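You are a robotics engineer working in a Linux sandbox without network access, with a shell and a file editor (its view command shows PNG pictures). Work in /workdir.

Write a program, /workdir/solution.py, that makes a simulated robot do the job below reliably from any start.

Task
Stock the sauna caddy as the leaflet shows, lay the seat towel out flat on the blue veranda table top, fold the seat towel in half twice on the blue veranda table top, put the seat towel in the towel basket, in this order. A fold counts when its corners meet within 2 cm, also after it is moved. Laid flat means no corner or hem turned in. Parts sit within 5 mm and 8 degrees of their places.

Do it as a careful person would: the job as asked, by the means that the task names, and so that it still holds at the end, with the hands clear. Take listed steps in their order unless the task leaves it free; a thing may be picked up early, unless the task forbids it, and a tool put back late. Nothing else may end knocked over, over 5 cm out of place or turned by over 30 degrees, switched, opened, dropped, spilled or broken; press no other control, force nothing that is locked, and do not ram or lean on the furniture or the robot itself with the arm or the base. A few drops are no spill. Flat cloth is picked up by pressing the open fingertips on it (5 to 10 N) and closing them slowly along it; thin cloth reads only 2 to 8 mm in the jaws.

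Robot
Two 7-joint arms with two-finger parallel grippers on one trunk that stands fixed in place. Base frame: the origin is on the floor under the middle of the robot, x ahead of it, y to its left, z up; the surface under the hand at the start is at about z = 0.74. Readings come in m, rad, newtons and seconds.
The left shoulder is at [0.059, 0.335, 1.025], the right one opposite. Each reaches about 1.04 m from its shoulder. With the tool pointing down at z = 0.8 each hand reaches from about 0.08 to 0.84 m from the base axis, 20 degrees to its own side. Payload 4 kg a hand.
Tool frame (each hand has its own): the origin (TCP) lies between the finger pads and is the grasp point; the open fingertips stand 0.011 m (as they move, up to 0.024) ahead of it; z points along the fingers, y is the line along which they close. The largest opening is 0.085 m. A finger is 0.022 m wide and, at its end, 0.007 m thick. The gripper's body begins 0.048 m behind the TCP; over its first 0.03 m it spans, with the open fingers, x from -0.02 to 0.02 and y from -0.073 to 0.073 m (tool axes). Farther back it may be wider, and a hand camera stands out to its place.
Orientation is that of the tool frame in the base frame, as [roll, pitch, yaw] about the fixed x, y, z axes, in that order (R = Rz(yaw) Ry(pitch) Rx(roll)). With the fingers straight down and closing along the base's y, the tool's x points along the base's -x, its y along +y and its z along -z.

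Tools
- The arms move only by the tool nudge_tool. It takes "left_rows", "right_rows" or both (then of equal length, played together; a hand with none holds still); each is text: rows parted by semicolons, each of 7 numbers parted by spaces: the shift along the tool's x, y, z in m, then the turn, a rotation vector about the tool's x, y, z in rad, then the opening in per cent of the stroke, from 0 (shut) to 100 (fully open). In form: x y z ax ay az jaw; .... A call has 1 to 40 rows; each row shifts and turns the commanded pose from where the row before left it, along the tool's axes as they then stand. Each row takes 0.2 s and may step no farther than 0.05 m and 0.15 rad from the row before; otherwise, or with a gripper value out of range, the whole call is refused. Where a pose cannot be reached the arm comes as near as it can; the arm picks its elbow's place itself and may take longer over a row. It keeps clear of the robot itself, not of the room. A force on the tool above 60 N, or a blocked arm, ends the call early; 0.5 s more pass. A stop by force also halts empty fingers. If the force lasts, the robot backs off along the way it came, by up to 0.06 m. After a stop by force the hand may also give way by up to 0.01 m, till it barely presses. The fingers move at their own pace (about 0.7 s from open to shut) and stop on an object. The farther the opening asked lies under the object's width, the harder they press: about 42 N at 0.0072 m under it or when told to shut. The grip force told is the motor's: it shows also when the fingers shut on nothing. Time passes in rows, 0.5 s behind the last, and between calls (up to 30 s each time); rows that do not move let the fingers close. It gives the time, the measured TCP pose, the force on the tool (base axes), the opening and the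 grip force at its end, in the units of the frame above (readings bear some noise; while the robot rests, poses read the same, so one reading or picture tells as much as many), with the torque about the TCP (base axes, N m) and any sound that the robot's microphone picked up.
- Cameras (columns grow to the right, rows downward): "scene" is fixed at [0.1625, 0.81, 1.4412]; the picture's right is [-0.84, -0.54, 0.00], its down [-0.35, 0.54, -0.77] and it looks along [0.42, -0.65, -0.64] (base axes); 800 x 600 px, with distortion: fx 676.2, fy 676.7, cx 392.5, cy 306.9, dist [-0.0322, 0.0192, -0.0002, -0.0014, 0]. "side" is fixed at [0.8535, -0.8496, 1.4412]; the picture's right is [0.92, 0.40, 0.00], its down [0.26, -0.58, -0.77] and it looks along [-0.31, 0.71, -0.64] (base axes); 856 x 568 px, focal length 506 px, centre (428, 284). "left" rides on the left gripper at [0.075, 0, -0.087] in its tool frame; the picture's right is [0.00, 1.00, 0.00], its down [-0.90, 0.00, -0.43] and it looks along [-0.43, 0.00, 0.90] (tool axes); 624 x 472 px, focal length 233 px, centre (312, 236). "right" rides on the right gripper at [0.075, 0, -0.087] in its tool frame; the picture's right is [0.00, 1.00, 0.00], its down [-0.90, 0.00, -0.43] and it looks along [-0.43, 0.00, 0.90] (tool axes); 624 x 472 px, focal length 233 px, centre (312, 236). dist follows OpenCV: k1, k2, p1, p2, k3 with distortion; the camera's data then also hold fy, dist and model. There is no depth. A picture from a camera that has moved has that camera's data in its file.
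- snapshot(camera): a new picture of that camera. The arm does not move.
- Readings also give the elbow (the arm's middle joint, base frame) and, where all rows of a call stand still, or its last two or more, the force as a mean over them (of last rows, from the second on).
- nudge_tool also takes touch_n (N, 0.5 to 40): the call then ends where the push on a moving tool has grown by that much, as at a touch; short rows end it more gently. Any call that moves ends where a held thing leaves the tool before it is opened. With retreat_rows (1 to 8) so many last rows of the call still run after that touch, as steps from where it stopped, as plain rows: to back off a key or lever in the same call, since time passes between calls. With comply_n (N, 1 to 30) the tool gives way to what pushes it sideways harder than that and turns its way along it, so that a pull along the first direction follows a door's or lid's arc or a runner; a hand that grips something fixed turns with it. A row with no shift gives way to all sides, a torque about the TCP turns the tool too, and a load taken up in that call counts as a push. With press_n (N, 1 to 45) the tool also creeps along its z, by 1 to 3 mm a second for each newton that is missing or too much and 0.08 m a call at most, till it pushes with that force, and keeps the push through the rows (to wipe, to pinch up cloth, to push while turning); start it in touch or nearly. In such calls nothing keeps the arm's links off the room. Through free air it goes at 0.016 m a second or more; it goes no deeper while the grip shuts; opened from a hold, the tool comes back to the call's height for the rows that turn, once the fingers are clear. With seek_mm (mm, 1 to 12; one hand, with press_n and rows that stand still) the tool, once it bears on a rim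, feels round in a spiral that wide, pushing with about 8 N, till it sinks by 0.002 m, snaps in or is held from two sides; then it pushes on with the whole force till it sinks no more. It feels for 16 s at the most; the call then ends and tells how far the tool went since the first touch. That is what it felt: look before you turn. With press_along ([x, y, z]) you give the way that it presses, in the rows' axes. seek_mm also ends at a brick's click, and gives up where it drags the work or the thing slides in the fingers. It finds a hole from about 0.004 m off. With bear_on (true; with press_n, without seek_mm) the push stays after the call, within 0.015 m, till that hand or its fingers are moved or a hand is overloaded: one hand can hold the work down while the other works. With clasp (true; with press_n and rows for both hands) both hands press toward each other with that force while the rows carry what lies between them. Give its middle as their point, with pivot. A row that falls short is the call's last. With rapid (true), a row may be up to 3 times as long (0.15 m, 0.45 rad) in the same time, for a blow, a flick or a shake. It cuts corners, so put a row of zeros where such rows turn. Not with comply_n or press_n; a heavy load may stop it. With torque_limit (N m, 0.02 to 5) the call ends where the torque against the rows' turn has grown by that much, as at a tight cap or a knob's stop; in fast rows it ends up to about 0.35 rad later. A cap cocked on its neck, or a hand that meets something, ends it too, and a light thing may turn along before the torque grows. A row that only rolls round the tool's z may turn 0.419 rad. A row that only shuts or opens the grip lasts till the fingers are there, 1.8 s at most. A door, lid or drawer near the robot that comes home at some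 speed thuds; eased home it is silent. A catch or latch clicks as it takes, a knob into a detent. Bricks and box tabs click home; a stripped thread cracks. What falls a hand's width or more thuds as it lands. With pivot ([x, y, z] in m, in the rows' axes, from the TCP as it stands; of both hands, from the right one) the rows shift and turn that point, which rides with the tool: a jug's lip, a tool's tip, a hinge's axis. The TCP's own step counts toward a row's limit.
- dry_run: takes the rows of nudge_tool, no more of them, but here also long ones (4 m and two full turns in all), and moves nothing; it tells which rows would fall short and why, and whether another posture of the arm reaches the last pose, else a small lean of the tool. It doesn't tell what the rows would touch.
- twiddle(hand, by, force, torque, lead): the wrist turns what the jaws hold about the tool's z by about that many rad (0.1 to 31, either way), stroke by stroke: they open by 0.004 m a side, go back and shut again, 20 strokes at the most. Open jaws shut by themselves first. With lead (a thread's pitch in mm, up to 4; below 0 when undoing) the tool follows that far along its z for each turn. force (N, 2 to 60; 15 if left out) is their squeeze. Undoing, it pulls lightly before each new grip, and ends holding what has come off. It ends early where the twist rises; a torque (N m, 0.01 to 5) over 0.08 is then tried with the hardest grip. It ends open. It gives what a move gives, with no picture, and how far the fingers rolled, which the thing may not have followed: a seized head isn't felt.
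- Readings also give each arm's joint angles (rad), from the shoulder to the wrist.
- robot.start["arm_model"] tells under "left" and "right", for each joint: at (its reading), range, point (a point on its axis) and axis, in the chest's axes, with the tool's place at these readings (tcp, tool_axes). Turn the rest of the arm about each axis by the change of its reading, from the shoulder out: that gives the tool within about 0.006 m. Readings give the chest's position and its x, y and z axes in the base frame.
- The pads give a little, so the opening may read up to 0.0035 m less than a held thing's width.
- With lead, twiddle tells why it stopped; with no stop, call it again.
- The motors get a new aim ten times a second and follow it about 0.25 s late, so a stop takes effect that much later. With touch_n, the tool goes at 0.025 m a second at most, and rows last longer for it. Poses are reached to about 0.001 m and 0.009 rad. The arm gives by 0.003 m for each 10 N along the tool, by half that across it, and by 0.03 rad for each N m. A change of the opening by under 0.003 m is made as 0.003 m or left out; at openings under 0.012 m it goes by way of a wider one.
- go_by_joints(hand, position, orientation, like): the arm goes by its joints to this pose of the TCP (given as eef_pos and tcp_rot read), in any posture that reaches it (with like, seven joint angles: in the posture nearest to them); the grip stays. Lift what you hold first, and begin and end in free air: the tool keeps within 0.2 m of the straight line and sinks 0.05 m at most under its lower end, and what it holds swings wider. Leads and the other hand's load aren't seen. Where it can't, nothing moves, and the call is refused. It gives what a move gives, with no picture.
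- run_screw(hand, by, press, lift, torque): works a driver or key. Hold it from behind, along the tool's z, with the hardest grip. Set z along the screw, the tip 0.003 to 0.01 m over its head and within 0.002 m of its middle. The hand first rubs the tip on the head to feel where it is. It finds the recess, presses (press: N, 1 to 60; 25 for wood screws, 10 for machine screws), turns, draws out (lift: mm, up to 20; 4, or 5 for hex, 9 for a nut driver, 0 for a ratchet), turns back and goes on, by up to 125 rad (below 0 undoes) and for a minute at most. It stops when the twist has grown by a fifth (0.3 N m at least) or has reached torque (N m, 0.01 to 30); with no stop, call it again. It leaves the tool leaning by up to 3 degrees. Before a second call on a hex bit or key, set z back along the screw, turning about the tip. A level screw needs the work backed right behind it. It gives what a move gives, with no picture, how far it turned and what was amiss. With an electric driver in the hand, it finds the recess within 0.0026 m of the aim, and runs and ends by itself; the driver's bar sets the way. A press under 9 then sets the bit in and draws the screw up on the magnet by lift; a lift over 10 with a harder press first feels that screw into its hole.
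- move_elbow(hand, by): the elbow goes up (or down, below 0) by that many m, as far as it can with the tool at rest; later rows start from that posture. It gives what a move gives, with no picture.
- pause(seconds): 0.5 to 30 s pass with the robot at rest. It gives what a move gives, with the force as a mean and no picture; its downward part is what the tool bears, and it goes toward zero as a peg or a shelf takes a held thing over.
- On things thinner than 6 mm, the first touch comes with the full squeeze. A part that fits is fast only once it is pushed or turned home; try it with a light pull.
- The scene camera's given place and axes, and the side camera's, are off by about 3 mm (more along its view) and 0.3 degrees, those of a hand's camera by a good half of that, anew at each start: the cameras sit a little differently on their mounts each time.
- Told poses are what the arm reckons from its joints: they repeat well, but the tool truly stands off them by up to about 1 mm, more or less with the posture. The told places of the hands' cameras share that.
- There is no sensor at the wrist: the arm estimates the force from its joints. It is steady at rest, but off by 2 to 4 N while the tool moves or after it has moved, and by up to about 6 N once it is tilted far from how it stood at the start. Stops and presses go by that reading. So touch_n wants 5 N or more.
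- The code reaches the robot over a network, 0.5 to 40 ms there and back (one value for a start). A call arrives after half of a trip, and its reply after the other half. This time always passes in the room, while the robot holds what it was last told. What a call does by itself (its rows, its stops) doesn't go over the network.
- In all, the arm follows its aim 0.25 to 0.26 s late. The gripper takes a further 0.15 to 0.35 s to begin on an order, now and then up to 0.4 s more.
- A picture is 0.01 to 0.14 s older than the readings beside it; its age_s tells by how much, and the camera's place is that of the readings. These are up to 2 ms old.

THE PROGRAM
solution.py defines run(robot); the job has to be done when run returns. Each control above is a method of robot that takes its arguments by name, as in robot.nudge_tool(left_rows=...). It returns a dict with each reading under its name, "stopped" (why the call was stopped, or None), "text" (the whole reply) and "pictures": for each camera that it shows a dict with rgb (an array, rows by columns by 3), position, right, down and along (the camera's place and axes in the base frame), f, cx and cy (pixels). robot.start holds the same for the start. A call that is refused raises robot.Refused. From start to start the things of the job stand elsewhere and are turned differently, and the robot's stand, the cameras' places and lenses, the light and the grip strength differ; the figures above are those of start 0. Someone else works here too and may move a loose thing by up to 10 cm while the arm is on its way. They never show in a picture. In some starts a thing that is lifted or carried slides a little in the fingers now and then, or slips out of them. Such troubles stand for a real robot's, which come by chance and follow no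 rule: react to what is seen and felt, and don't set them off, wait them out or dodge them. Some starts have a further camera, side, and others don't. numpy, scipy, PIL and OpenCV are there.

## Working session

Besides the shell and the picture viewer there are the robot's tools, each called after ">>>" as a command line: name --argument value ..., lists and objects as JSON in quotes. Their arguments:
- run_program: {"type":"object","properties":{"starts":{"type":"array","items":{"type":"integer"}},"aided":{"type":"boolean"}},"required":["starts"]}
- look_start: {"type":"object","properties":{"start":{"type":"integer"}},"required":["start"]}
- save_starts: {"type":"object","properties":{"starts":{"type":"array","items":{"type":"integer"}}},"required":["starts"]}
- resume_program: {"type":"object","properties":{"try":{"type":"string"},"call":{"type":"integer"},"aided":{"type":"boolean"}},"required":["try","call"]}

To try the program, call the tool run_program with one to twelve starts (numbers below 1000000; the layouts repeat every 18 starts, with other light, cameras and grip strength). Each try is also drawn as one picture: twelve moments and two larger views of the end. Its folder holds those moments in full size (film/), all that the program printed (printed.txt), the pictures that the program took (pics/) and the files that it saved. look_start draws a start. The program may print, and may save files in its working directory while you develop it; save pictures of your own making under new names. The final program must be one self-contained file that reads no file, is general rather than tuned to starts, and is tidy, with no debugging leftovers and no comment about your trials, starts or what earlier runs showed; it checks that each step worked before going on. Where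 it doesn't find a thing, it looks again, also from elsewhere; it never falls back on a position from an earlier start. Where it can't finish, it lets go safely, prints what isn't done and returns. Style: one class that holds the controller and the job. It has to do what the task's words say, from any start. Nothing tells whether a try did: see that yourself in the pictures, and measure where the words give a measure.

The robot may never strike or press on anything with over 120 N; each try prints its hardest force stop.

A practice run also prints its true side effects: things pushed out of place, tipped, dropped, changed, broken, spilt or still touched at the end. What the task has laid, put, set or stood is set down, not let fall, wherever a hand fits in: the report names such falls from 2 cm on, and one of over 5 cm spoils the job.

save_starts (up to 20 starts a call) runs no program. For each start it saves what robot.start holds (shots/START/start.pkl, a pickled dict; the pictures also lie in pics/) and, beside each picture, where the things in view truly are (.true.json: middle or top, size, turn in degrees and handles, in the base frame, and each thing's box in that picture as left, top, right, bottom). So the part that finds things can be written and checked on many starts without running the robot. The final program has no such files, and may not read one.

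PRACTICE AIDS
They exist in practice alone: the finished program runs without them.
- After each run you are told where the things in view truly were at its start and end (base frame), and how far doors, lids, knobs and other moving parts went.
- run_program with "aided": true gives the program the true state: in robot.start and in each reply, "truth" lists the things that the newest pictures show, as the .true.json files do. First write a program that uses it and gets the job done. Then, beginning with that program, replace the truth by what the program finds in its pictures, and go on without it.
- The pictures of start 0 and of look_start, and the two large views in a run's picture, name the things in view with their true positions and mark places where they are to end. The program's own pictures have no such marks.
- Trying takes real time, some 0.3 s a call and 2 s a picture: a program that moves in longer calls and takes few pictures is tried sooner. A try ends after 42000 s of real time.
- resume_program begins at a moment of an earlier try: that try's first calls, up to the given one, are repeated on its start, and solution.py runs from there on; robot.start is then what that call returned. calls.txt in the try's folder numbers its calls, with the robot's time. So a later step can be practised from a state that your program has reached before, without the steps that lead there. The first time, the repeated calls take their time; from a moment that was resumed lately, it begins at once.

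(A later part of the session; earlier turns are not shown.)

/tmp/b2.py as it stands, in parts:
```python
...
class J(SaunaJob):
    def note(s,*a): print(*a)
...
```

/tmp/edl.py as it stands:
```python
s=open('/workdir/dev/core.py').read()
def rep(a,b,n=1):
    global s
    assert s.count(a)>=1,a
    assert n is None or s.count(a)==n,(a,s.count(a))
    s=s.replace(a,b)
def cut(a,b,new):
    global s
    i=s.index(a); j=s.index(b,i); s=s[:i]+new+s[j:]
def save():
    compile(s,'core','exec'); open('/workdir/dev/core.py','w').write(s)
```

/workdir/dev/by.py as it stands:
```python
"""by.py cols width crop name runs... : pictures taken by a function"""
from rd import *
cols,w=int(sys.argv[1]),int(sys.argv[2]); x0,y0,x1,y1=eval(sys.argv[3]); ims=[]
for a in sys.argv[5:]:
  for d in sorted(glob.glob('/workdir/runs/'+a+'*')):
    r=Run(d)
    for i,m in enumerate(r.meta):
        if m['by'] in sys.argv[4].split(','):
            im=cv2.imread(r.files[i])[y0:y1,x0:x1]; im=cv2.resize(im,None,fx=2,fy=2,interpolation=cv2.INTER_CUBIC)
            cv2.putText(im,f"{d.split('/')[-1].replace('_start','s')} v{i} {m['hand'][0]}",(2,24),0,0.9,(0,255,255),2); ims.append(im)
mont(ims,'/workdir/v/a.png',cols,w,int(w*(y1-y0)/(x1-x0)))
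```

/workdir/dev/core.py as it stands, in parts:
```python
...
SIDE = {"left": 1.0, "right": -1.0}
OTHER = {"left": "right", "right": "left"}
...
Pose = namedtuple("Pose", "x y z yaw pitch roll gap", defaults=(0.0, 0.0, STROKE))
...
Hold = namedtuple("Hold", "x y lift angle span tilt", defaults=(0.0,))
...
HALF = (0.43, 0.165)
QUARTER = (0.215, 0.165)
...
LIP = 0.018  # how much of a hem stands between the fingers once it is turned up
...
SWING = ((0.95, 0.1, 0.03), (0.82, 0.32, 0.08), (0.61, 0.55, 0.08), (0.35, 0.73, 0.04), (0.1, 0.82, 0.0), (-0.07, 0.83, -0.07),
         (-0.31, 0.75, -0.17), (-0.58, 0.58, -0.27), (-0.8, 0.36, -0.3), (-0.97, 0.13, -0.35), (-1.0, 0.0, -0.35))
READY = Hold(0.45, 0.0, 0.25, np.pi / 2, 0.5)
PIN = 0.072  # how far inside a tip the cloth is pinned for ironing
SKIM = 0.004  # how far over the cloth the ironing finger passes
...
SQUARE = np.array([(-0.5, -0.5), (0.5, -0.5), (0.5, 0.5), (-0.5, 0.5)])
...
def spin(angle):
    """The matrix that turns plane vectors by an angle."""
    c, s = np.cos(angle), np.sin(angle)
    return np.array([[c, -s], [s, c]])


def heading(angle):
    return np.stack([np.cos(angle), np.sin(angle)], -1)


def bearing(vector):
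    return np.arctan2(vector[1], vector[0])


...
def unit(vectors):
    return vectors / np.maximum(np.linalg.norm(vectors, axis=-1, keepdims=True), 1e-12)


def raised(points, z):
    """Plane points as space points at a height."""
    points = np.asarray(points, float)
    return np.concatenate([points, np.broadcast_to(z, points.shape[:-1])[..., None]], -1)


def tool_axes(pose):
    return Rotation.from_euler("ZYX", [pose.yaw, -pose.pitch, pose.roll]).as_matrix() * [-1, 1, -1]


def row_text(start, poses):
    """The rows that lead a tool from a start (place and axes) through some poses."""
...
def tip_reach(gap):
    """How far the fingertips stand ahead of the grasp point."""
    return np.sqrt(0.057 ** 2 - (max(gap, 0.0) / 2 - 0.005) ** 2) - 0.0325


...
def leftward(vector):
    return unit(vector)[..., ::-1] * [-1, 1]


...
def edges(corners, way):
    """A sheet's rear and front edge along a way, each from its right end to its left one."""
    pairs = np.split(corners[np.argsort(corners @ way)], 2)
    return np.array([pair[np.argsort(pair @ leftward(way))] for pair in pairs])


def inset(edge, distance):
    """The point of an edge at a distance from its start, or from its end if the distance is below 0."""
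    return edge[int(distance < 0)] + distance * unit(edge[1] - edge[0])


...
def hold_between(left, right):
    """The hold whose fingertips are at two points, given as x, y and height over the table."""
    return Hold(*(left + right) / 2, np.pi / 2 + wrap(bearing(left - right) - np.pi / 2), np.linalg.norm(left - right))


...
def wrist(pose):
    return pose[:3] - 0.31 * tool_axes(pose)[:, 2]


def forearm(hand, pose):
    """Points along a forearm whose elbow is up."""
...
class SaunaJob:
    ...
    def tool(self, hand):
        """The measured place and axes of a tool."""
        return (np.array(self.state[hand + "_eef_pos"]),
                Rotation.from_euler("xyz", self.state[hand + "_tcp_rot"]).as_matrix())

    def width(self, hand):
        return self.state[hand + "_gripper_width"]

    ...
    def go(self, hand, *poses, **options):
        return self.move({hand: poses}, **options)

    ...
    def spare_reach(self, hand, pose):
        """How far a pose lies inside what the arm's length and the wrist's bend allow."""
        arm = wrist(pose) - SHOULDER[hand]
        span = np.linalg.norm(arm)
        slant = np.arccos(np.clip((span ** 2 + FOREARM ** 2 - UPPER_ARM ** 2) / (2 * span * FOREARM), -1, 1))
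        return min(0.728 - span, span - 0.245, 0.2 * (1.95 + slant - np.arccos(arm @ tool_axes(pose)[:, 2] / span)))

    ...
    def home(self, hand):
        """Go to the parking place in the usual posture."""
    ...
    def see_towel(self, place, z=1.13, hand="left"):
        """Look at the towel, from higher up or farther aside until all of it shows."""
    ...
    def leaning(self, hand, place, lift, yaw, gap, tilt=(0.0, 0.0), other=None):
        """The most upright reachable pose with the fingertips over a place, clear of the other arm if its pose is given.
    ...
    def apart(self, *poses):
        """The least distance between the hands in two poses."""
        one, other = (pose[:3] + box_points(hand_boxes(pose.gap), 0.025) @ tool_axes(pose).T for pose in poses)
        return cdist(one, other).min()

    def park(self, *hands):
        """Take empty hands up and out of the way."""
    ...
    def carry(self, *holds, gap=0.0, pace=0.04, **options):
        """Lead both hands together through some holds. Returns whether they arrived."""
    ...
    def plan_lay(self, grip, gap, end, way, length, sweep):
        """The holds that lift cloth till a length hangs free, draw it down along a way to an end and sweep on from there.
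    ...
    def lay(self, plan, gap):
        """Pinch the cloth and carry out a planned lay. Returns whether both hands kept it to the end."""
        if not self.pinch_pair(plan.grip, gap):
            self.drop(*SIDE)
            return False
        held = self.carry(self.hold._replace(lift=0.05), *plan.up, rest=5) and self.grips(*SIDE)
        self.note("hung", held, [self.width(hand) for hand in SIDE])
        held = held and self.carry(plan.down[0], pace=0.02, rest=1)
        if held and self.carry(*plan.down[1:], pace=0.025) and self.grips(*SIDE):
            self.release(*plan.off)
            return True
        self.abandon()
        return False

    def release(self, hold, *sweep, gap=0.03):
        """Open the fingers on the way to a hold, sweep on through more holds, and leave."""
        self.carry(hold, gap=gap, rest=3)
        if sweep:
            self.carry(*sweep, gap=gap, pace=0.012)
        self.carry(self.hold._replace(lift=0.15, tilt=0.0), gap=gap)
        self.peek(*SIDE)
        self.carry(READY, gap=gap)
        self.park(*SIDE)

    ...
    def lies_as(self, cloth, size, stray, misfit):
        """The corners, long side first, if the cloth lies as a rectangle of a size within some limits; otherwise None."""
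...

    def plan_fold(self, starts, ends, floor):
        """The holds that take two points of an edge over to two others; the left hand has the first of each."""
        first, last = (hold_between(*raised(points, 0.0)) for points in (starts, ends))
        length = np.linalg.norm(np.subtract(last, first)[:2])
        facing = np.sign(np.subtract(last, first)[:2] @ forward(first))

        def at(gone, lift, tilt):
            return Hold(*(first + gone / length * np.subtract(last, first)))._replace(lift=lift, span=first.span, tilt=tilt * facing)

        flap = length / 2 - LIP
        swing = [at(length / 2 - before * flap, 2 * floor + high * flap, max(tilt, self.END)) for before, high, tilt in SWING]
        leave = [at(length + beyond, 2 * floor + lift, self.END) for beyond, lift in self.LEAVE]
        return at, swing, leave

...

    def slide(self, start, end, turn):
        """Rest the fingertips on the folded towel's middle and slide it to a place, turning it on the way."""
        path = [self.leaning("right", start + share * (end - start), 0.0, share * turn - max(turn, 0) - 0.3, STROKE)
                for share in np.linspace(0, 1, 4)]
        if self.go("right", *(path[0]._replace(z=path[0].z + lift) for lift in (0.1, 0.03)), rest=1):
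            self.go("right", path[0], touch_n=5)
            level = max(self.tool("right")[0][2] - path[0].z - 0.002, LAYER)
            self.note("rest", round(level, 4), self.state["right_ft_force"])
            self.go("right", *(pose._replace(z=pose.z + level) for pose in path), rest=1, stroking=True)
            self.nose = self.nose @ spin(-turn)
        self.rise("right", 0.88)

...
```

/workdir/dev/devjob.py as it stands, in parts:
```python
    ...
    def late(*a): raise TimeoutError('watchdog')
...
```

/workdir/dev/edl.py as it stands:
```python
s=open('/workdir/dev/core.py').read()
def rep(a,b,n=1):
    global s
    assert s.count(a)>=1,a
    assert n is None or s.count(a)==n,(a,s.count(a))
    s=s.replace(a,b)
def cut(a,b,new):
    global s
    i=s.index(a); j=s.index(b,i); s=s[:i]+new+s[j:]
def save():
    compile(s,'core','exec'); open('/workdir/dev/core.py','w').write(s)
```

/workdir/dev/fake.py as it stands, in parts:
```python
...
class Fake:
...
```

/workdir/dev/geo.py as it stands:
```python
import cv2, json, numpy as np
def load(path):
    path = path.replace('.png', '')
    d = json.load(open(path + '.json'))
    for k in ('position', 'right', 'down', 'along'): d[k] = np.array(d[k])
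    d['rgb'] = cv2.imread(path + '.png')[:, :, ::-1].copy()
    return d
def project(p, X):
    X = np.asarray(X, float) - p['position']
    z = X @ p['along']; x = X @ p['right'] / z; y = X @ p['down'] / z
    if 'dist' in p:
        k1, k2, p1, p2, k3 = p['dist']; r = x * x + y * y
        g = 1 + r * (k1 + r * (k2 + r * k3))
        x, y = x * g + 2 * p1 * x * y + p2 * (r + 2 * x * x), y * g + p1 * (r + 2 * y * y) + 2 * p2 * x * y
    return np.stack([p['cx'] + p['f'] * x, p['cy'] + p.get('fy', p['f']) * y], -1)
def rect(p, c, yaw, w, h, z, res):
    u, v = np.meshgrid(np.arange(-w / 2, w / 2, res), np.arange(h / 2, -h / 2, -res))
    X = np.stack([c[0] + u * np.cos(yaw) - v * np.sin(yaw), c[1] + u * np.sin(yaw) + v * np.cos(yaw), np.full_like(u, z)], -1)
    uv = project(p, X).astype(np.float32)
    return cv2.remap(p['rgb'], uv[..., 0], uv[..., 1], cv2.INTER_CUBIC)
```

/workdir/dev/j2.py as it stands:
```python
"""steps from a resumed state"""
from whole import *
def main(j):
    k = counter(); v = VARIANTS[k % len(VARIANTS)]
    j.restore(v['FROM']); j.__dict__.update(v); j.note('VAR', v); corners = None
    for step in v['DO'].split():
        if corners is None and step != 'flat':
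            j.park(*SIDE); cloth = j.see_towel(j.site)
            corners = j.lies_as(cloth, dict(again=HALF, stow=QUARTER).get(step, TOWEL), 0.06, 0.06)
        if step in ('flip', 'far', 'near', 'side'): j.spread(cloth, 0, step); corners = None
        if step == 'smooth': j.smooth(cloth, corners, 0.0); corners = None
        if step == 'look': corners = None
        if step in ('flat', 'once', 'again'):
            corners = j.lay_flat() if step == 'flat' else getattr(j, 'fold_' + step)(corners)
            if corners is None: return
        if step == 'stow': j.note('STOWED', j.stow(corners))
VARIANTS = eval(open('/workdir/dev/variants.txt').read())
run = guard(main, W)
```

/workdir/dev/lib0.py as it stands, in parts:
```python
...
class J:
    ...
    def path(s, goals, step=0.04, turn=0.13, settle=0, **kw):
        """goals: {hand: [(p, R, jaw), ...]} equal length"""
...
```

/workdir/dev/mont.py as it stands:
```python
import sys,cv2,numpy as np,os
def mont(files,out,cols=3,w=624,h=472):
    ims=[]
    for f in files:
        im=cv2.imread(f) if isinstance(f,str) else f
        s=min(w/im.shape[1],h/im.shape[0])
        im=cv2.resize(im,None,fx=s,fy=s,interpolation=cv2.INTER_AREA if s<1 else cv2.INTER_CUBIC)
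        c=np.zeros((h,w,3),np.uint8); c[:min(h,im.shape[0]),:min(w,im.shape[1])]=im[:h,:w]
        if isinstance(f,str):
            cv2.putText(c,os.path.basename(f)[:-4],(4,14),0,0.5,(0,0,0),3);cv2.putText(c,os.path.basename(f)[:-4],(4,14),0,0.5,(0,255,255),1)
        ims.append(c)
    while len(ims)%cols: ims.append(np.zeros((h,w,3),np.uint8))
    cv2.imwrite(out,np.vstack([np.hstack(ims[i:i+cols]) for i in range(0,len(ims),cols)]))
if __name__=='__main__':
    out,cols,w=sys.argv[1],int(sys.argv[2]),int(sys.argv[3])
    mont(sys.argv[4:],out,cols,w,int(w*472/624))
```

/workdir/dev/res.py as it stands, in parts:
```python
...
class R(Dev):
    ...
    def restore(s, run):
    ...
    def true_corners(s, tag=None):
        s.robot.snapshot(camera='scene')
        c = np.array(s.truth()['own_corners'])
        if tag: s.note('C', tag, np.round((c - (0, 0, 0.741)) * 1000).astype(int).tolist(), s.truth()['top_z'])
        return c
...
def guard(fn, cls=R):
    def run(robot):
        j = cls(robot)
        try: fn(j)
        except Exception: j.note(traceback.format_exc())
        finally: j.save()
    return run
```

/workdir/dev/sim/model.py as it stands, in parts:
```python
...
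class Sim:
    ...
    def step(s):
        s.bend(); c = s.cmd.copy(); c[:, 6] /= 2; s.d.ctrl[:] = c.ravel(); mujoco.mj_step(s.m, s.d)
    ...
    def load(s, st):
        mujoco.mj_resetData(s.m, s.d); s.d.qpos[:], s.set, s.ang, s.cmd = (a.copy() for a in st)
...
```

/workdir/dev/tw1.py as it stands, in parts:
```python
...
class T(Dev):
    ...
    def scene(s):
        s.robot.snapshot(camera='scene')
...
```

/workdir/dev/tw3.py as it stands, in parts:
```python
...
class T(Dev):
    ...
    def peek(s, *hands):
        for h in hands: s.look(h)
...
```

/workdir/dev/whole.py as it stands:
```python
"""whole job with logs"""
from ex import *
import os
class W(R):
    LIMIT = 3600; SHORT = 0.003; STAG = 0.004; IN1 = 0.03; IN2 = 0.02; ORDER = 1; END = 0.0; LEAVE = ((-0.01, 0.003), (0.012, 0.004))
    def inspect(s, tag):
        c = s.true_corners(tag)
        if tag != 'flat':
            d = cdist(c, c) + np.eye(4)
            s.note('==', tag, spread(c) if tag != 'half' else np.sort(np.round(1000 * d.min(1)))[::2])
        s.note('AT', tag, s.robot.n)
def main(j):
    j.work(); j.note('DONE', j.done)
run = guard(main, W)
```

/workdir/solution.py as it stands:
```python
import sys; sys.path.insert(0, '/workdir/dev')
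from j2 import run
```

>>> resume_program --try "093_start48" --call 270 --aided true

```text
start 48: the program ran to its end; ended at 522 s after 16 calls; force stops 0; side effects: none; picture: runs/116_start48/film.png
truly, at the start (base frame, m): sauna caddy middle [0.467, 0.405, 0.751], turned -106.0 degrees; brown scent bottle middle [0.365, 0.054, 0.785], turned -21.0 degrees; green scent bottle middle [0.593, 0.131, 0.785], turned -97.0 degrees; grey scent bottle middle [0.605, 0.192, 0.785], turned -51.0 degrees; foot balm pot middle [0.309, 0.153, 0.766], turned 176.0 degrees; round yellow soap middle [0.596, 0.03, 0.758], turned 32.0 degrees; round bath brush middle [0.281, 0.073, 0.773], turned -104.0 degrees; berry cordial can middle [0.476, 0.241, 0.786], turned 92.0 degrees; berry cordial can middle [0.479, 0.103, 0.786], turned 64.0 degrees; seat towel middle [0.396, -0.065, 0.759], its own corners [[0.406, 0.04, 0.741], [0.461, -0.108, 0.741], [0.342, -0.18, 0.742], [0.297, -0.013, 0.756]], 27% lying open; blue veranda table top top [0.57, 0.0, 0.74], turned -90.0 degrees; towel basket top [0.498, -0.392, 0.745], turned -77.0 degrees; sauna caddy leaflet middle [0.773, 0.359, 0.873], turned -89.0 degrees; towel basket middle [0.498, -0.392, 0.76], turned -77.0 degrees
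truly, at the end (base frame, m): sauna caddy middle [0.467, 0.405, 0.751], turned -106.0 degrees; brown scent bottle middle [0.517, 0.426, 0.793], turned -54.0 degrees; green scent bottle middle [0.498, 0.361, 0.793], turned -33.0 degrees; grey scent bottle middle [0.444, 0.448, 0.793], turned -51.0 degrees; foot balm pot middle [0.424, 0.379, 0.774], turned -172.0 degrees; round yellow soap middle [0.37, 0.468, 0.766], turned 36.0 degrees; round bath brush middle [0.35, 0.402, 0.781], turned -104.0 degrees; berry cordial can middle [0.573, 0.34, 0.794], turned -5.0 degrees; berry cordial can middle [0.592, 0.407, 0.794], turned 60.0 degrees; seat towel middle [0.387, 0.01, 0.742], its own corners [[0.317, 0.23, 0.744], [0.311, -0.189, 0.743], [0.306, -0.198, 0.752], [0.322, 0.227, 0.741]], 50% lying open; blue veranda table top top [0.57, 0.0, 0.74], turned -90.0 degrees; towel basket top [0.498, -0.392, 0.745], turned -77.0 degrees; towel basket middle [0.498, -0.392, 0.76], turned -77.0 degrees
```

```bash
cd /workdir; tail -n +6 runs/116_*/log.txt | cut -c1-200; python3 dev/by.py 4 480 '[112,70,512,370]' peek 116
```

```text
[0 v-1 t472 r0] VAR {'FROM': '093_start48', 'DO': 'again', 'STAG': 0.004, 'SHORT': 0.002}
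[1 v-1 t475 r3] HOME right [-2.546, -0.091, -2.505, 1.541, -0.052, 1.527, 2.981]
[4 v0 t485 r11] T round open 0.5 top 0.753 [[0.318, 0.231, 0.744], [0.314, -0.201, 0.743], [0.313, -0.208, 0.741], [0.323, 0.227, 0.741]]
[4 v0 t485 r11] sheet [-2.  3. 11.  3.] stray 7.9 area 1.038
[4 v0 t485 r11] STEP second
[9 v0 t504 r31] level left -0.0008 [ 0.325 -0.194  0.766  0.016  0.105  0.088  0.042]
[10 v0 t506 r36] level right -0.0003 [ 0.458 -0.192  0.766 -3.125  0.105 -0.088  0.042]
[11 v0 t511 r65] eased [0.0016, 0.0]
[15 v1 t522 r85] T round open 0.5 top 0.754 [[0.317, 0.23, 0.744], [0.311, -0.189, 0.743], [0.306, -0.198, 0.752], [0.322, 0.227, 0.741]]
[16 v1 t522 r86] C quarter [[317, 230, 3], [311, -189, 2], [306, -198, 11], [322, 227, 0]] 0.754
[16 v1 t522 r86] == quarter 428
[16 v1 t522 r86] AT quarter 16
[16 v1 t522 r86] sheet [219.   4. 220.  -0.] stray 7.4 area 2.07Traceback (most recent call last):
  File "/workdir/dev/by.py", line 11, in <module>
    mont(ims,'/workdir/v/a.png',cols,w,int(w*(y1-y0)/(x1-x0)))
    ~~~~^^^^^^^^^^^^^^^^^^^^^^^^^^^^^^^^^^^^^^^^^^^^^^^^^^^^^^
  File "/workdir/dev/mont.py", line 13, in mont
    cv2.imwrite(out,np.vstack([np.hstack(ims[i:i+cols]) for i in range(0,len(ims),cols)]))
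                    ~~~~~~~~~^^^^^^^^^^^^^^^^^^^^^^^^^^^^^^^^^^^^^^^^^^^^^^^^^^^^^^^^^^^^
    return _nx.concatenate(arrs, 0, dtype=dtype, casting=casting)
           ~~~~~~~~~~~~~~~^^^^^^^^^^^^^^^^^^^^^^^^^^^^^^^^^^^^^^^
ValueError: need at least one array to concatenate
```

```bash
cd /workdir
cat > /tmp/e.py <<'E'
import sys; sys.path.insert(0,'/workdir/dev')
from edl import *
cut('    def plan_fold(','    def slide(','''    def beside(self, hand, other, place, lift, yaw, gap, tilt=(0.0, 0.0)):
        """A pose like `leaning` gives, leaned away from the other hand's pose as far as the two need."""
        toward = unit((other[:3] + tip_reach(0) * tool_axes(other)[:, 2])[:2] - place)
        for splay in np.arange(0.0, 0.75, 0.03):
            pose = self.leaning(hand, place, lift, yaw, gap, tilt + splay * np.sign(toward @ heading(yaw)) * heading(yaw))
            if self.apart(pose, other) > 0.025 and cdist([wrist(pose)], forearm(OTHER[hand], other)).min() > 0.115:
                break
        return pose

    def let_lip_go(self, hand, place, lift, outward, tilt=0.0):
        """Open a hand that holds a lip, brush the lip outward, and leave."""
        yaw = self.goal[hand].yaw
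        self.go(hand, self.leaning(hand, place + 0.007 * outward, lift, yaw, 0.022, tilt * outward), rest=3)
        self.go(hand, *(self.leaning(hand, place + 0.03 * outward, lift + rise, yaw, 0.022, tilt * outward) for rise in (0.0, 0.03)), pace=0.012)
        self.go(hand, self.leaning(hand, place + 0.03 * outward, 0.15, yaw, 0.022))

    def fold_once(self, corners):
        """Pinch a ridge along the flat towel's middle, let both halves hang from it, and lay them down together.

        One hand keeps its end of the crease. Returns the corners of the half, or None."""
        self.note("STEP first")
        gap = 0.058
        middle = edges(corners, heading(0.0)).mean(0)
        grip = hold_between(*raised([inset(middle, -0.019), inset(middle, 0.019)], 0.0))
        end = Hold(self.site[0] - 0.02, self.site[1], 0.008, np.pi / 2, grip.span)
        plan = self.plan_lay(grip, gap, end, heading(0.0), HALF[1] - LIP, ())
        self.note("twist", self.twist)
        if self.lay(plan, gap):
            aide = OTHER[self.lead]
            self.peek(*SIDE)
            self.let_lip_go(aide, self.fingertips(aide)[:2], 0.008, heading(0.0))
            self.park(aide)
            self.inspect("half")
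            return corners

    def fingertips(self, hand):
        place, axes = self.tool(hand)
        return place + tip_reach(self.width(hand)) * axes[:, 2]

    def fold_again(self, corners):
        """Bring one end of the halved towel over to the other. Returns the corners of the quarter, or None."""
        self.note("STEP second")
        lead, aide = self.lead, OTHER[self.lead]
        pairs = edges(self.true_corners()[:, :2], heading(-SIDE[lead] * np.pi / 2)).mean(1)
        way = unit(pairs[1] - pairs[0])
        across = SIDE[lead] * leftward(way)
        pins = pairs + self.INS * across + np.outer((1, -1), self.DEEP * way)
        start = self.fingertips(lead)[:2]
        ends = np.array([start, start + 2 * (pairs.mean(0) - start) @ way * way])
        yaw = self.goal[lead].yaw

        def lead_at(before, high):
            return self.leaning(lead, ends.mean(0) + before * (ends[0] - ends[1]) / 2, 0.012 + high * FLAP,
                                yaw + SIDE[lead] * np.pi / 2 * (1 - before ** 3), 0.0, -0.35 * across)

        def aide_at(other, before, high, tilt):
            return self.beside(aide, other, pins.mean(0) + before * (pins[0] - pins[1]) / 2, 0.011 + high * FLAP,
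                               bearing(across) - SIDE[lead] * self.SLANT * before, 0.0, tilt * way)

        inward = way @ spin(SIDE[lead] * self.SLANT)

        def pinning(gap, lift, rise=0.0):
            return self.beside(aide, self.goal[lead], pins[0] - gap / 2 * inward, lift, bearing(across) - SIDE[lead] * self.SLANT, gap, -rise * inward)

        self.go(lead, lead_at(1.0, 0.0))
        self.go(aide, self.leaning(aide, pins[0] + 0.12 * way - 0.02 * across, 0.15, 0.0, 0.045), pinning(0.045, 0.05), pinning(0.045, 0.02), rest=1)
        self.go(aide, pinning(0.045, -0.002), touch_n=5)
        self.note("pinned", self.fingertips(aide), np.round(self.goal[aide], 3))
        self.go(aide, pinning(0.045, 0.0045))
        self.peek(*SIDE)
        reach = (pins[0] - start) @ inward
        self.go(lead, *(self.leaning(lead, start + reach * (1 - np.cos(angle)) * inward, 0.008 + reach * np.sin(angle), yaw + SIDE[lead] * angle / 2, 0.0, -0.4 * across)
                        for angle in (0.5, 1.0, 1.5)), rest=1)
        self.peek(*SIDE)
        self.true_corners("raised")
        steps = [pinning(gap, 0.0045, rise) for gap, rise in ((0.045, 0), (0.035, 0.03), (0.025, 0.06), (0.017, 0.1), (0.01, 0.12), (0.004, 0.1), (0.0, 0.05), (0.0, 0.0), (0.0, 0.0))]
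        self.go(aide, *(late._replace(gap=step.gap, x=late.x + 0.001 * (k % 2)) for k, (late, step) in enumerate(zip(steps, steps[1:]))), rest=2)
        self.note("eased", [self.width(aide)])
        self.peek(*SIDE)
        leads = [lead_at(before, high) for before, high, _ in SWING[1:]]
        aides = [aide_at(other, *step[:2], max(step[2], self.END)) for other, step in zip(leads, SWING[1:])]
        self.move({lead: leads[:4], aide: aides[:4]}, pace=0.03, rest=1)
        self.peek(*SIDE)
        self.true_corners("lifted")
        self.move({lead: leads[4:-2], aide: aides[4:-2]}, pace=0.03)
        self.move({lead: leads[-2:], aide: aides[-2:]}, pace=0.015, rest=1)
        self.peek(*SIDE)
        self.true_corners("down")
        self.note("end", np.round(leads[-1], 3), np.round(aides[-1], 3))
        self.let_lip_go(lead, ends[1], 0.013, across)
        self.go(lead, self.leaning(lead, start + 0.03 * across, 0.25, yaw + SIDE[lead] * np.pi / 2, 0.022))
        self.park(lead)
        self.go(aide, self.leaning(aide, pins[1], 0.011, aides[-1].yaw, 0.0, -0.3 * way))
        self.let_lip_go(aide, pins[1], 0.011, way @ spin(-SIDE[lead] * self.SLANT), -0.3)
        self.peek(aide)
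        cloth = self.see_towel(pairs.mean(0) + 0.1 * way + 0.08 * across, 1.0, aide)
        self.inspect("quarter")
        self.nose = across - way
        return self.lies_as(cloth, QUARTER, 0.016, 0.022)

''')
rep('''            self.release(*plan.off)
            return True''','''            if plan.off:
                self.release(*plan.off)
            return True''')
rep('''        self.peek(*SIDE)
        self.carry(READY, gap=gap)
''','')
rep('PIN = 0.072','FLAP = QUARTER[0] - LIP\nPIN = 0.072')
save()
E
python3 /tmp/e.py; sed -i "s/    LIMIT = 3600; .*/    LIMIT = 3600; lead = 'left'; INS = 0.04; DEEP = 0.02; SLANT = 0.4; END = 0.0/" dev/whole.py; cat > dev/ft.py <<'E'
"""fake run of the folds"""
from fake import *
from whole import W
os.chdir('/tmp')
for run in sys.argv[1:]:
  for lead in SIDE:
    j=W(Fake()); j.restore(run); j.lead=lead
    j.true_corners=lambda *a:raised(j.site+[(-.165,-.215)]*2+0,0).repeat(2,0)+np.outer([0,0,1,1],(0,.43,0)); j.peek=lambda *a:0; j.see_towel=lambda *a:None; j.inspect=lambda t:0
    mv=j.move; L=[]
    def move(paths,**k):
        g=dict(j.goal); r=mv(paths,**k)
        for leg in zip(*paths.values()):
            n=dict(g,**dict(zip(paths,leg)))
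            for t in (.5,1):
                P=[Pose(*(np.array(g[h])*(1-t)+t*np.array(n[h]))) for h in SIDE]
                L.append((j.apart(*P),min(cdist([wrist(P[0])],forearm('right',P[1])).min(),cdist([wrist(P[1])],forearm('left',P[0])).min()),min(j.spare_reach(h,p) for h,p in zip(SIDE,P)),-max(np.linalg.norm(tool_axes(p)[:2,2]) for p in P)))
            g=n
        return r
    j.move=move
    j.fold_again(j.fold_once(j.site+SQUARE*(0.33,0.43)))
    print(run,lead,j.site,np.round(np.min(L,0),3),np.argmin(L,0),len(L)); os.system("grep -E 'twist|pinned|\] end' /tmp/log.txt | cut -d']' -f2-")
E
python3 dev/ft.py 113_start58 113_start54 113_start57 2>&1 | grep -v -i warn
```

```text
  print(run,lead,j.site,np.round(np.min(L,0),3),np.argmin(L,0),len(L)); os.system("grep -E 'twist|pinned|\] end' /tmp/log.txt | cut -d']' -f2-")
 twist {'left': 0.0, 'right': -3.141592653589793}
 pinned [0.3838 0.2607 0.7403] [ 0.38   0.263  0.762 -0.4    0.212 -0.     0.045]
 end [ 0.488 -0.15   0.778  4.542  0.089 -0.319  0.   ] [ 0.372 -0.151  0.776  0.4    0.12   0.     0.   ]
 twist {'left': 0.0, 'right': -3.141592653589793}
 pinned [ 0.3838 -0.1707  0.7403] [ 0.38  -0.173  0.762  0.4    0.212  0.     0.045]
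 end [ 0.485  0.236  0.779 -4.459  0.244  0.156  0.   ] [ 0.371  0.242  0.777 -0.163  0.176 -0.042  0.   ]
 twist {'left': 0.0, 'right': -3.141592653589793}
 pinned [0.4738 0.2157 0.7403] [ 0.47   0.218  0.762 -0.4    0.212 -0.     0.045]
 end [ 0.573 -0.19   0.779  4.594  0.257 -0.09   0.   ] [ 0.46  -0.197  0.777  0.203  0.238  0.047  0.   ]
 twist {'left': 0.0, 'right': -3.141592653589793}
 pinned [ 0.4738 -0.2157  0.7403] [ 0.47  -0.218  0.762  0.4    0.212  0.     0.045]
 end [ 0.573  0.19   0.779 -4.594  0.257  0.09   0.   ] [ 0.46   0.197  0.777 -0.203  0.238 -0.047  0.   ]
 twist {'left': 0.0, 'right': -3.141592653589793}
 pinned [0.3788 0.3457 0.743 ] [ 0.375  0.345  0.764 -0.4    0.156  0.12   0.045]
 end [ 0.483 -0.066  0.777  4.632  0.03  -0.356  0.   ] [ 0.369 -0.066  0.776  0.4    0.06   0.     0.   ]
 twist {'left': 0.0, 'right': -3.141592653589793}
 pinned [ 0.3788 -0.0857  0.7403] [ 0.375 -0.088  0.762  0.4    0.212  0.     0.045]
 end [ 0.478  0.318  0.779 -4.39   0.379  0.017  0.   ] [ 0.367  0.326  0.777  0.098  0.133 -0.072  0.   ]
113_start58 left [0.5   0.045] [ 0.006  0.117  0.014 -0.4  ] [189 172  97 147] 212
113_start58 right [0.5   0.045] [ 0.008  0.115  0.013 -0.4  ] [189 172 181 147] 212
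113_start54 left [0.59 0.  ] [ 0.01   0.108  0.012 -0.446] [191 140 185 173] 214
113_start54 right [0.59 0.  ] [ 0.01   0.108  0.012 -0.446] [191 140 185 173] 214
113_start57 left [0.495 0.13 ] [ 0.008  0.111  0.013 -0.4  ] [191 191  99 149] 214
113_start57 right [0.495 0.13 ] [ 0.01   0.117  0.013 -0.4  ] [191 141  99 149] 214
```

```bash
cd /workdir && cat > /tmp/e.py <<'E'
import sys; sys.path.insert(0,'/workdir/dev')
from edl import *
rep("self.go(hand, self.leaning(hand, place + 0.03 * outward, 0.15, yaw, 0.022))","self.go(hand, self.leaning(hand, place + 0.03 * outward, 0.15, yaw, 0.022, tilt * outward))")
rep("self.let_lip_go(lead, ends[1], 0.013, across)","self.let_lip_go(lead, ends[1], 0.011, across, -0.35)")
save()
E
python3 /tmp/e.py; sed -i 's/; os.system.*//' dev/ft.py; python3 dev/ft.py 113_start58; echo "[dict(FROM='113_start58', DO='once again')]" > dev/variants.txt; echo 0 > dev/count.txt
```

```text
113_start58 left [0.5   0.045] [ 0.018  0.117  0.013 -0.4  ] [168 172 191 147] 212
113_start58 right [0.5   0.045] [ 0.018  0.115  0.013 -0.4  ] [168 172 181 147] 212
```

>>> resume_program --try "113_start58" --call 213 --aided true

```text
start 58: the program ran to its end; ended at 440 s after 59 calls; force stops 0; side effects: none; picture: runs/117_start58/film.png
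truly, at the start (base frame, m): sauna caddy middle [0.492, 0.472, 0.751], turned 64.0 degrees; brown scent bottle middle [0.674, 0.213, 0.785], turned 88.0 degrees; green scent bottle middle [0.622, 0.141, 0.785], turned -108.0 degrees; grey scent bottle middle [0.534, 0.16, 0.785], turned 113.0 degrees; foot balm pot middle [0.396, 0.123, 0.766], turned 169.0 degrees; round yellow soap middle [0.348, 0.047, 0.758], turned -174.0 degrees; round bath brush middle [0.362, 0.207, 0.773], turned -112.0 degrees; berry cordial can middle [0.523, 0.257, 0.786], turned -95.0 degrees; berry cordial can middle [0.642, 0.049, 0.786], turned -125.0 degrees; seat towel middle [0.446, -0.065, 0.759], its own corners [[0.456, 0.04, 0.741], [0.511, -0.108, 0.741], [0.392, -0.18, 0.742], [0.347, -0.013, 0.756]], 27% lying open; blue veranda table top top [0.62, 0.0, 0.74], turned -90.0 degrees; towel basket top [0.488, -0.379, 0.745], turned -107.0 degrees; towel basket middle [0.488, -0.379, 0.76], turned -107.0 degrees; sauna caddy leaflet middle [0.845, 0.383, 0.873], turned -89.0 degrees
truly, at the end (base frame, m): sauna caddy middle [0.492, 0.472, 0.751], turned 64.0 degrees; brown scent bottle middle [0.438, 0.459, 0.793], turned 57.0 degrees; green scent bottle middle [0.467, 0.523, 0.793], turned -4.0 degrees; grey scent bottle middle [0.506, 0.426, 0.793], turned 113.0 degrees; foot balm pot middle [0.537, 0.488, 0.774], turned 168.0 degrees; round yellow soap middle [0.576, 0.392, 0.766], turned -174.0 degrees; round bath brush middle [0.606, 0.454, 0.781], turned -112.0 degrees; berry cordial can middle [0.369, 0.492, 0.794], turned -94.0 degrees; berry cordial can middle [0.399, 0.556, 0.794], turned 167.0 degrees; seat towel middle [0.44, -0.066, 0.746], its own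 corners [[0.372, -0.183, 0.741], [0.32, -0.145, 0.742], [0.321, -0.151, 0.741], [0.462, -0.017, 0.748]], 28% lying open; blue veranda table top top [0.62, 0.0, 0.74], turned -90.0 degrees; towel basket top [0.488, -0.379, 0.745], turned -107.0 degrees; towel basket middle [0.488, -0.379, 0.76], turned -107.0 degrees
```

```bash
cd /workdir; tail -n +8 runs/117_*/log.txt | cut -c1-200; python3 dev/by.py 4 480 '[62,70,562,370]' peek 117
```

```text
[3 v0 t362 r6] sheet [ 2. -3. -1.  1.] stray 6.3 area 1.004
[3 v0 t362 r6] STEP first
[3 v0 t362 r6] twist {'left': 0.0, 'right': -3.141592653589793}
[8 v0 t374 r20] touch left [0.489 0.28  0.759 1.606 0.    0.    0.058] 0.0019
[9 v0 t376 r27] touch right [ 0.503 -0.113  0.759 -1.535  0.     0.     0.058] 0.002
[10 v0 t379 r47] shut [(0.0023, [1.2, 0.7, 7.8]), (0.0029, [-0.5, -1.0, 7.0])]
[11 v0 t382 r65] eased [0.0023, 0.0029]
[14 v2 t386 r90] hung True [0.0023, 0.0029]
[23 v4 t398 r178] C half [[336, 262, 1], [336, -171, 1], [339, -176, 0], [341, 257, 0]] 0.764
[23 v4 t398 r178] == half [6. 7.]
[23 v4 t398 r178] AT half 23
[23 v4 t398 r178] STEP second
[27 v4 t405 r221] pinned [0.3887 0.2601 0.7447] [ 0.384  0.262  0.766 -0.4    0.229  0.004  0.045]
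[34 v8 t408 r248] C raised [[354, 262, 2], [336, -171, 1], [339, -176, 0], [358, 255, 0]] 0.81
[35 v8 t411 r266] eased [0.0016]
[41 v12 t415 r297] C lifted [[355, 57, 162], [322, -147, 1], [323, -153, 0], [465, 123, 43]] 0.935
[46 v14 t420 r340] C down [[363, -169, 15], [320, -145, 1], [322, -151, 0], [457, -16, 8]] 0.775
[46 v14 t420 r340] end [ 0.487 -0.155  0.778  4.537  0.09  -0.319  0.   ] [ 0.374 -0.155  0.777  0.389  0.151  0.001  0.   ]
[58 v16 t440 r435] T round open 0.28 top 0.77 [[0.372, -0.183, 0.741], [0.32, -0.145, 0.742], [0.321, -0.151, 0.741], [0.462, -0.017, 0.748]]
[59 v16 t440 r436] C quarter [[372, -183, 0], [320, -145, 1], [321, -151, 0], [462, -17, 7]] 0.77
[59 v16 t440 r436] == quarter 194
[59 v16 t440 r436] AT quarter 59
[59 v16 t440 r436] sheet [ 8. 17. -2. 23.] stray 18.8 area 1.146
```

View /workdir/v/a.png

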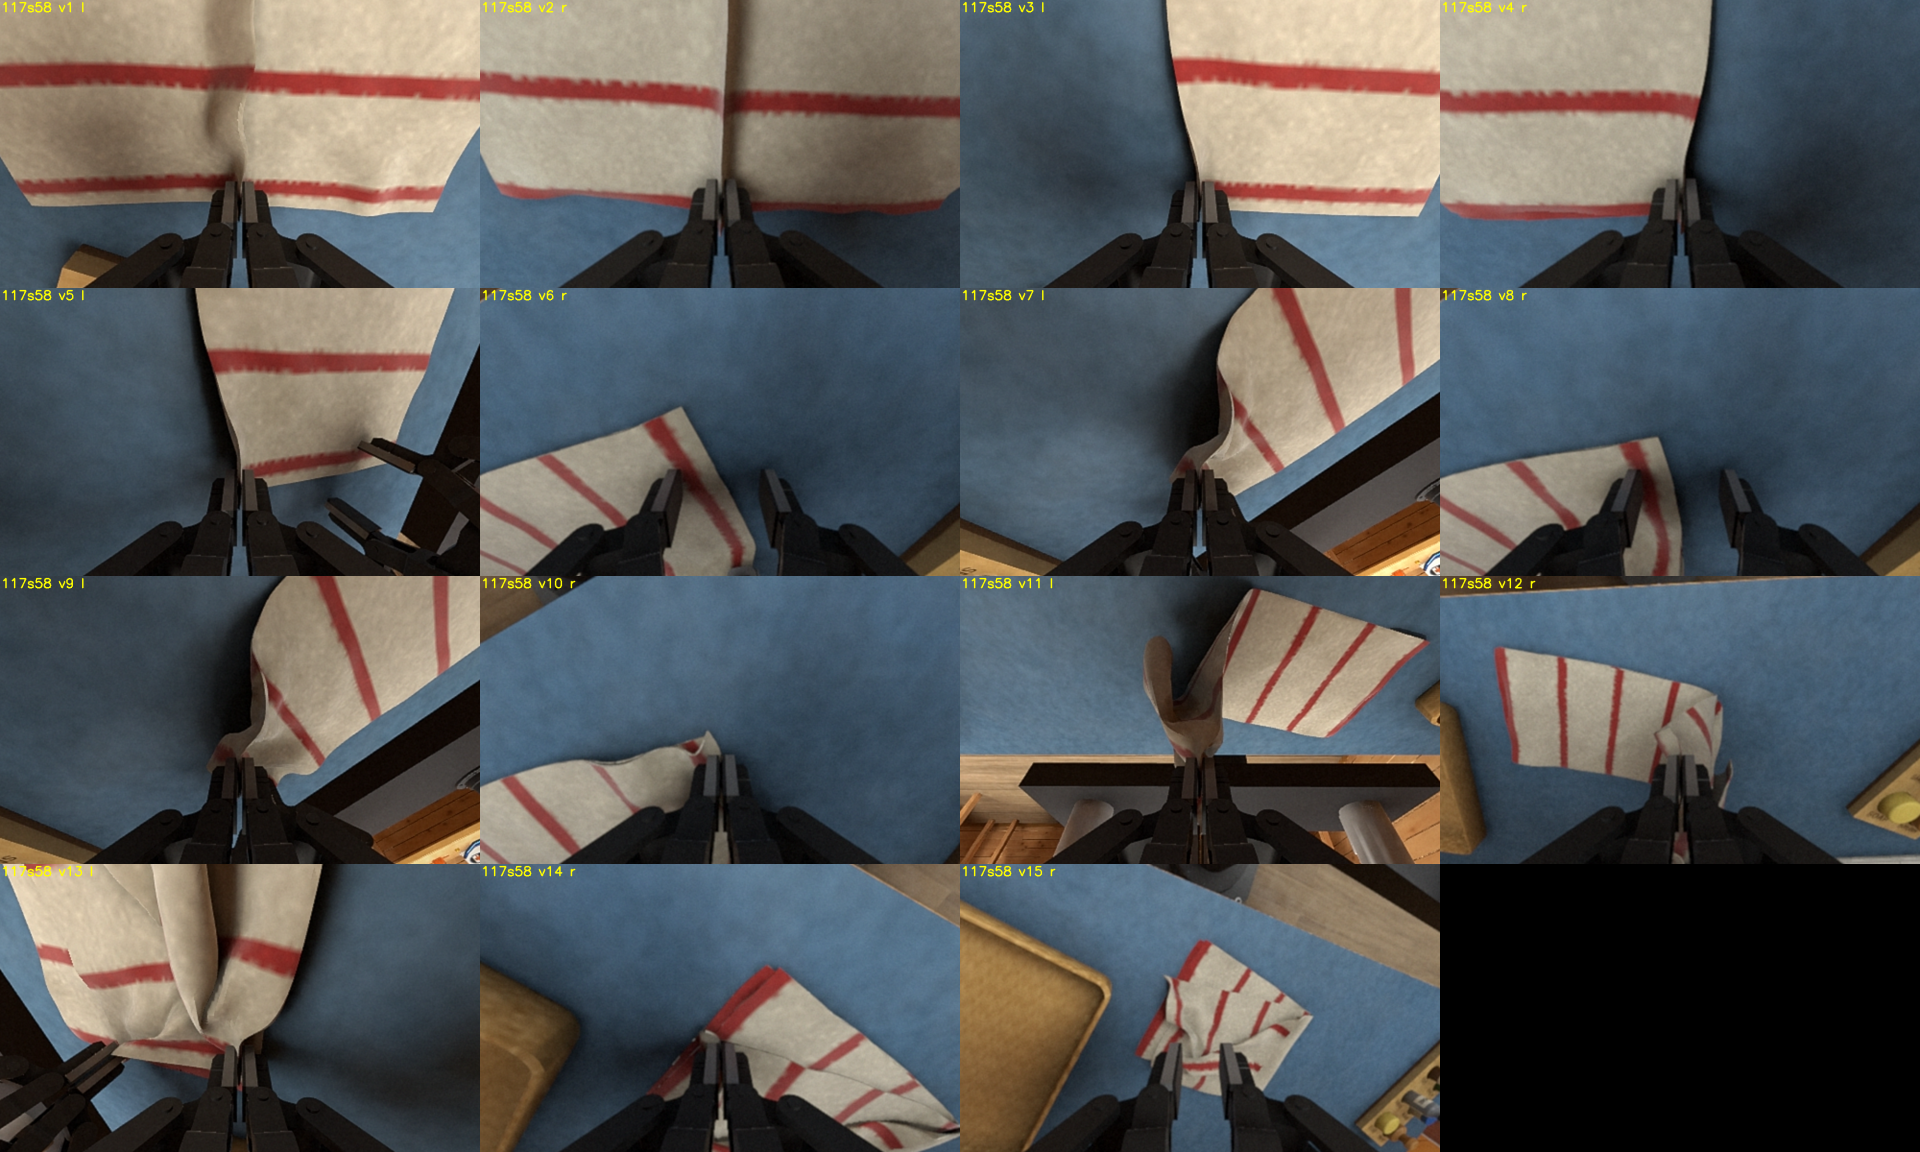

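```bash
cd /workdir
python3 - <<'E'
import sys,json,glob; sys.path.insert(0,'/workdir/dev')
from rd import *
fr=[]
for d in sorted(glob.glob('/workdir/shots/*'),key=lambda d:int(d.split('/')[-1])):
    f=glob.glob(d+'/pics/*scene.true.json')[0]; T=json.load(open(f)); T=T if isinstance(T,list) else T['things']
    t=[x for x in T if 'table' in x['name']]
    fr.append((int(d.split('/')[-1]),round(t[0]['top'][0]-0.345,3)))
print(fr)
a=cv2.imread('/workdir/start0/pics/000_side.png'); b=cv2.imread('/workdir/start0/pics/000_scene.png')
cv2.imwrite('/workdir/v/a.png',np.hstack([a[:,:500],b[:568,400:]]))
E
```

```text
[(0, 0.375), (1, 0.325), (2, 0.225), (3, 0.275), (4, 0.275), (5, 0.325), (6, 0.225), (7, 0.225), (8, 0.275), (9, 0.325), (10, 0.275), (11, 0.275), (12, 0.225), (13, 0.275), (14, 0.275), (15, 0.375), (16, 0.225), (17, 0.275)]
```

View /workdir/v/a.png

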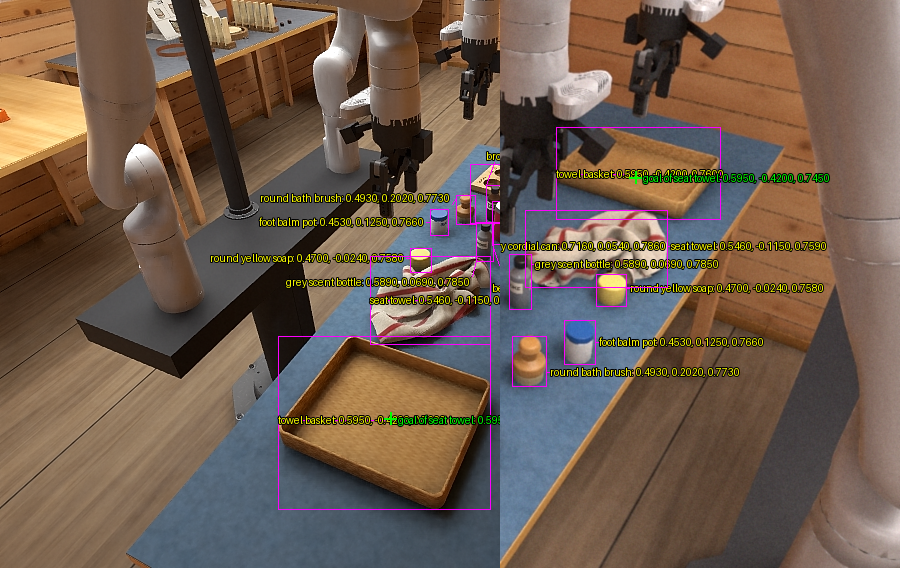

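```bash
cd /workdir && cat > dev/dr.py <<'E'
from whole import *
def main(j):
    j.home('right'); j.home('left'); j.go('left', Pose(0.3, 0.6, 1.12, 1.1))
    for y in (-0.15, 0.05, 0.2):
      j.go('right', j.leaning('right', np.array([0.26, y]), 0.2, -np.pi / 2, 0.04))
      for T in (0.0, 0.3, 0.6):
        out = []
        for x, depth in ((0.22, 0.01), (0.21, 0.01), (0.2, 0.01), (0.22, 0.025), (0.21, 0.025), (0.255, 0.025), (0.15, 0.025)):
            gap = 0.05
            p = j.leaning('right', np.array([x + gap / 2 * np.sqrt(1 - T * T), y]), -depth, -np.pi / 2, gap, np.array([T, 0.0]))
            r = j.robot.dry_run(right_rows=row_text(j.tool('right'), [p._replace(z=p.z + 0.08), p]))
            j.note('DRY', y, T, x, depth, np.round(tool_axes(p)[:2, 2], 2), r['text'][:170].replace('\n', ' '))
run = guard(main, W)
E
printf "import sys; sys.path.insert(0, '/workdir/dev')\nfrom dr import run\n" > solution.py
```

```text
(no output)
```

>>> run_program --starts '[0]' --aided true

```text
start 0: the program ran to its end; ended at 15 s after 71 calls; force stops 0; side effects: none; picture: runs/118_start0/film.png
truly, at the start (base frame, m): sauna caddy middle [0.624, 0.397, 0.751], turned -97.0 degrees; brown scent bottle middle [0.557, 0.236, 0.785], turned -179.0 degrees; green scent bottle middle [0.739, 0.134, 0.785], turned -42.0 degrees; grey scent bottle middle [0.589, 0.069, 0.785], turned 160.0 degrees; foot balm pot middle [0.453, 0.125, 0.766], turned 87.0 degrees; round yellow soap middle [0.47, -0.024, 0.758], turned 64.0 degrees; round bath brush middle [0.493, 0.202, 0.773], turned 22.0 degrees; berry cordial can middle [0.609, 0.159, 0.786], turned -103.0 degrees; berry cordial can middle [0.716, 0.054, 0.786], turned 119.0 degrees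; seat towel middle [0.546, -0.115, 0.759], its own corners [[0.556, -0.01, 0.741], [0.611, -0.158, 0.741], [0.492, -0.231, 0.742], [0.447, -0.064, 0.756]], 27% lying open; blue veranda table top top [0.72, -0.05, 0.74], turned -90.0 degrees; towel basket top [0.595, -0.42, 0.745], turned -90.0 degrees; towel basket middle [0.595, -0.42, 0.76], turned -90.0 degrees
truly, at the end (base frame, m): sauna caddy middle [0.624, 0.397, 0.751], turned -97.0 degrees; brown scent bottle middle [0.557, 0.236, 0.785], turned -179.0 degrees; green scent bottle middle [0.739, 0.134, 0.785], turned -42.0 degrees; grey scent bottle middle [0.589, 0.069, 0.785], turned 160.0 degrees; foot balm pot middle [0.453, 0.125, 0.766], turned 87.0 degrees; round yellow soap middle [0.47, -0.024, 0.758], turned 64.0 degrees; round bath brush middle [0.493, 0.202, 0.773], turned 22.0 degrees; berry cordial can middle [0.609, 0.159, 0.786], turned -103.0 degrees; berry cordial can middle [0.716, 0.054, 0.786], turned 119.0 degrees; seat towel middle [0.546, -0.115, 0.759], its own corners [[0.556, -0.01, 0.741], [0.611, -0.158, 0.741], [0.492, -0.231, 0.742], [0.447, -0.064, 0.756]], 27% lying open; blue veranda table top top [0.72, -0.05, 0.74], turned -90.0 degrees; towel basket top [0.595, -0.42, 0.745], turned -90.0 degrees
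```

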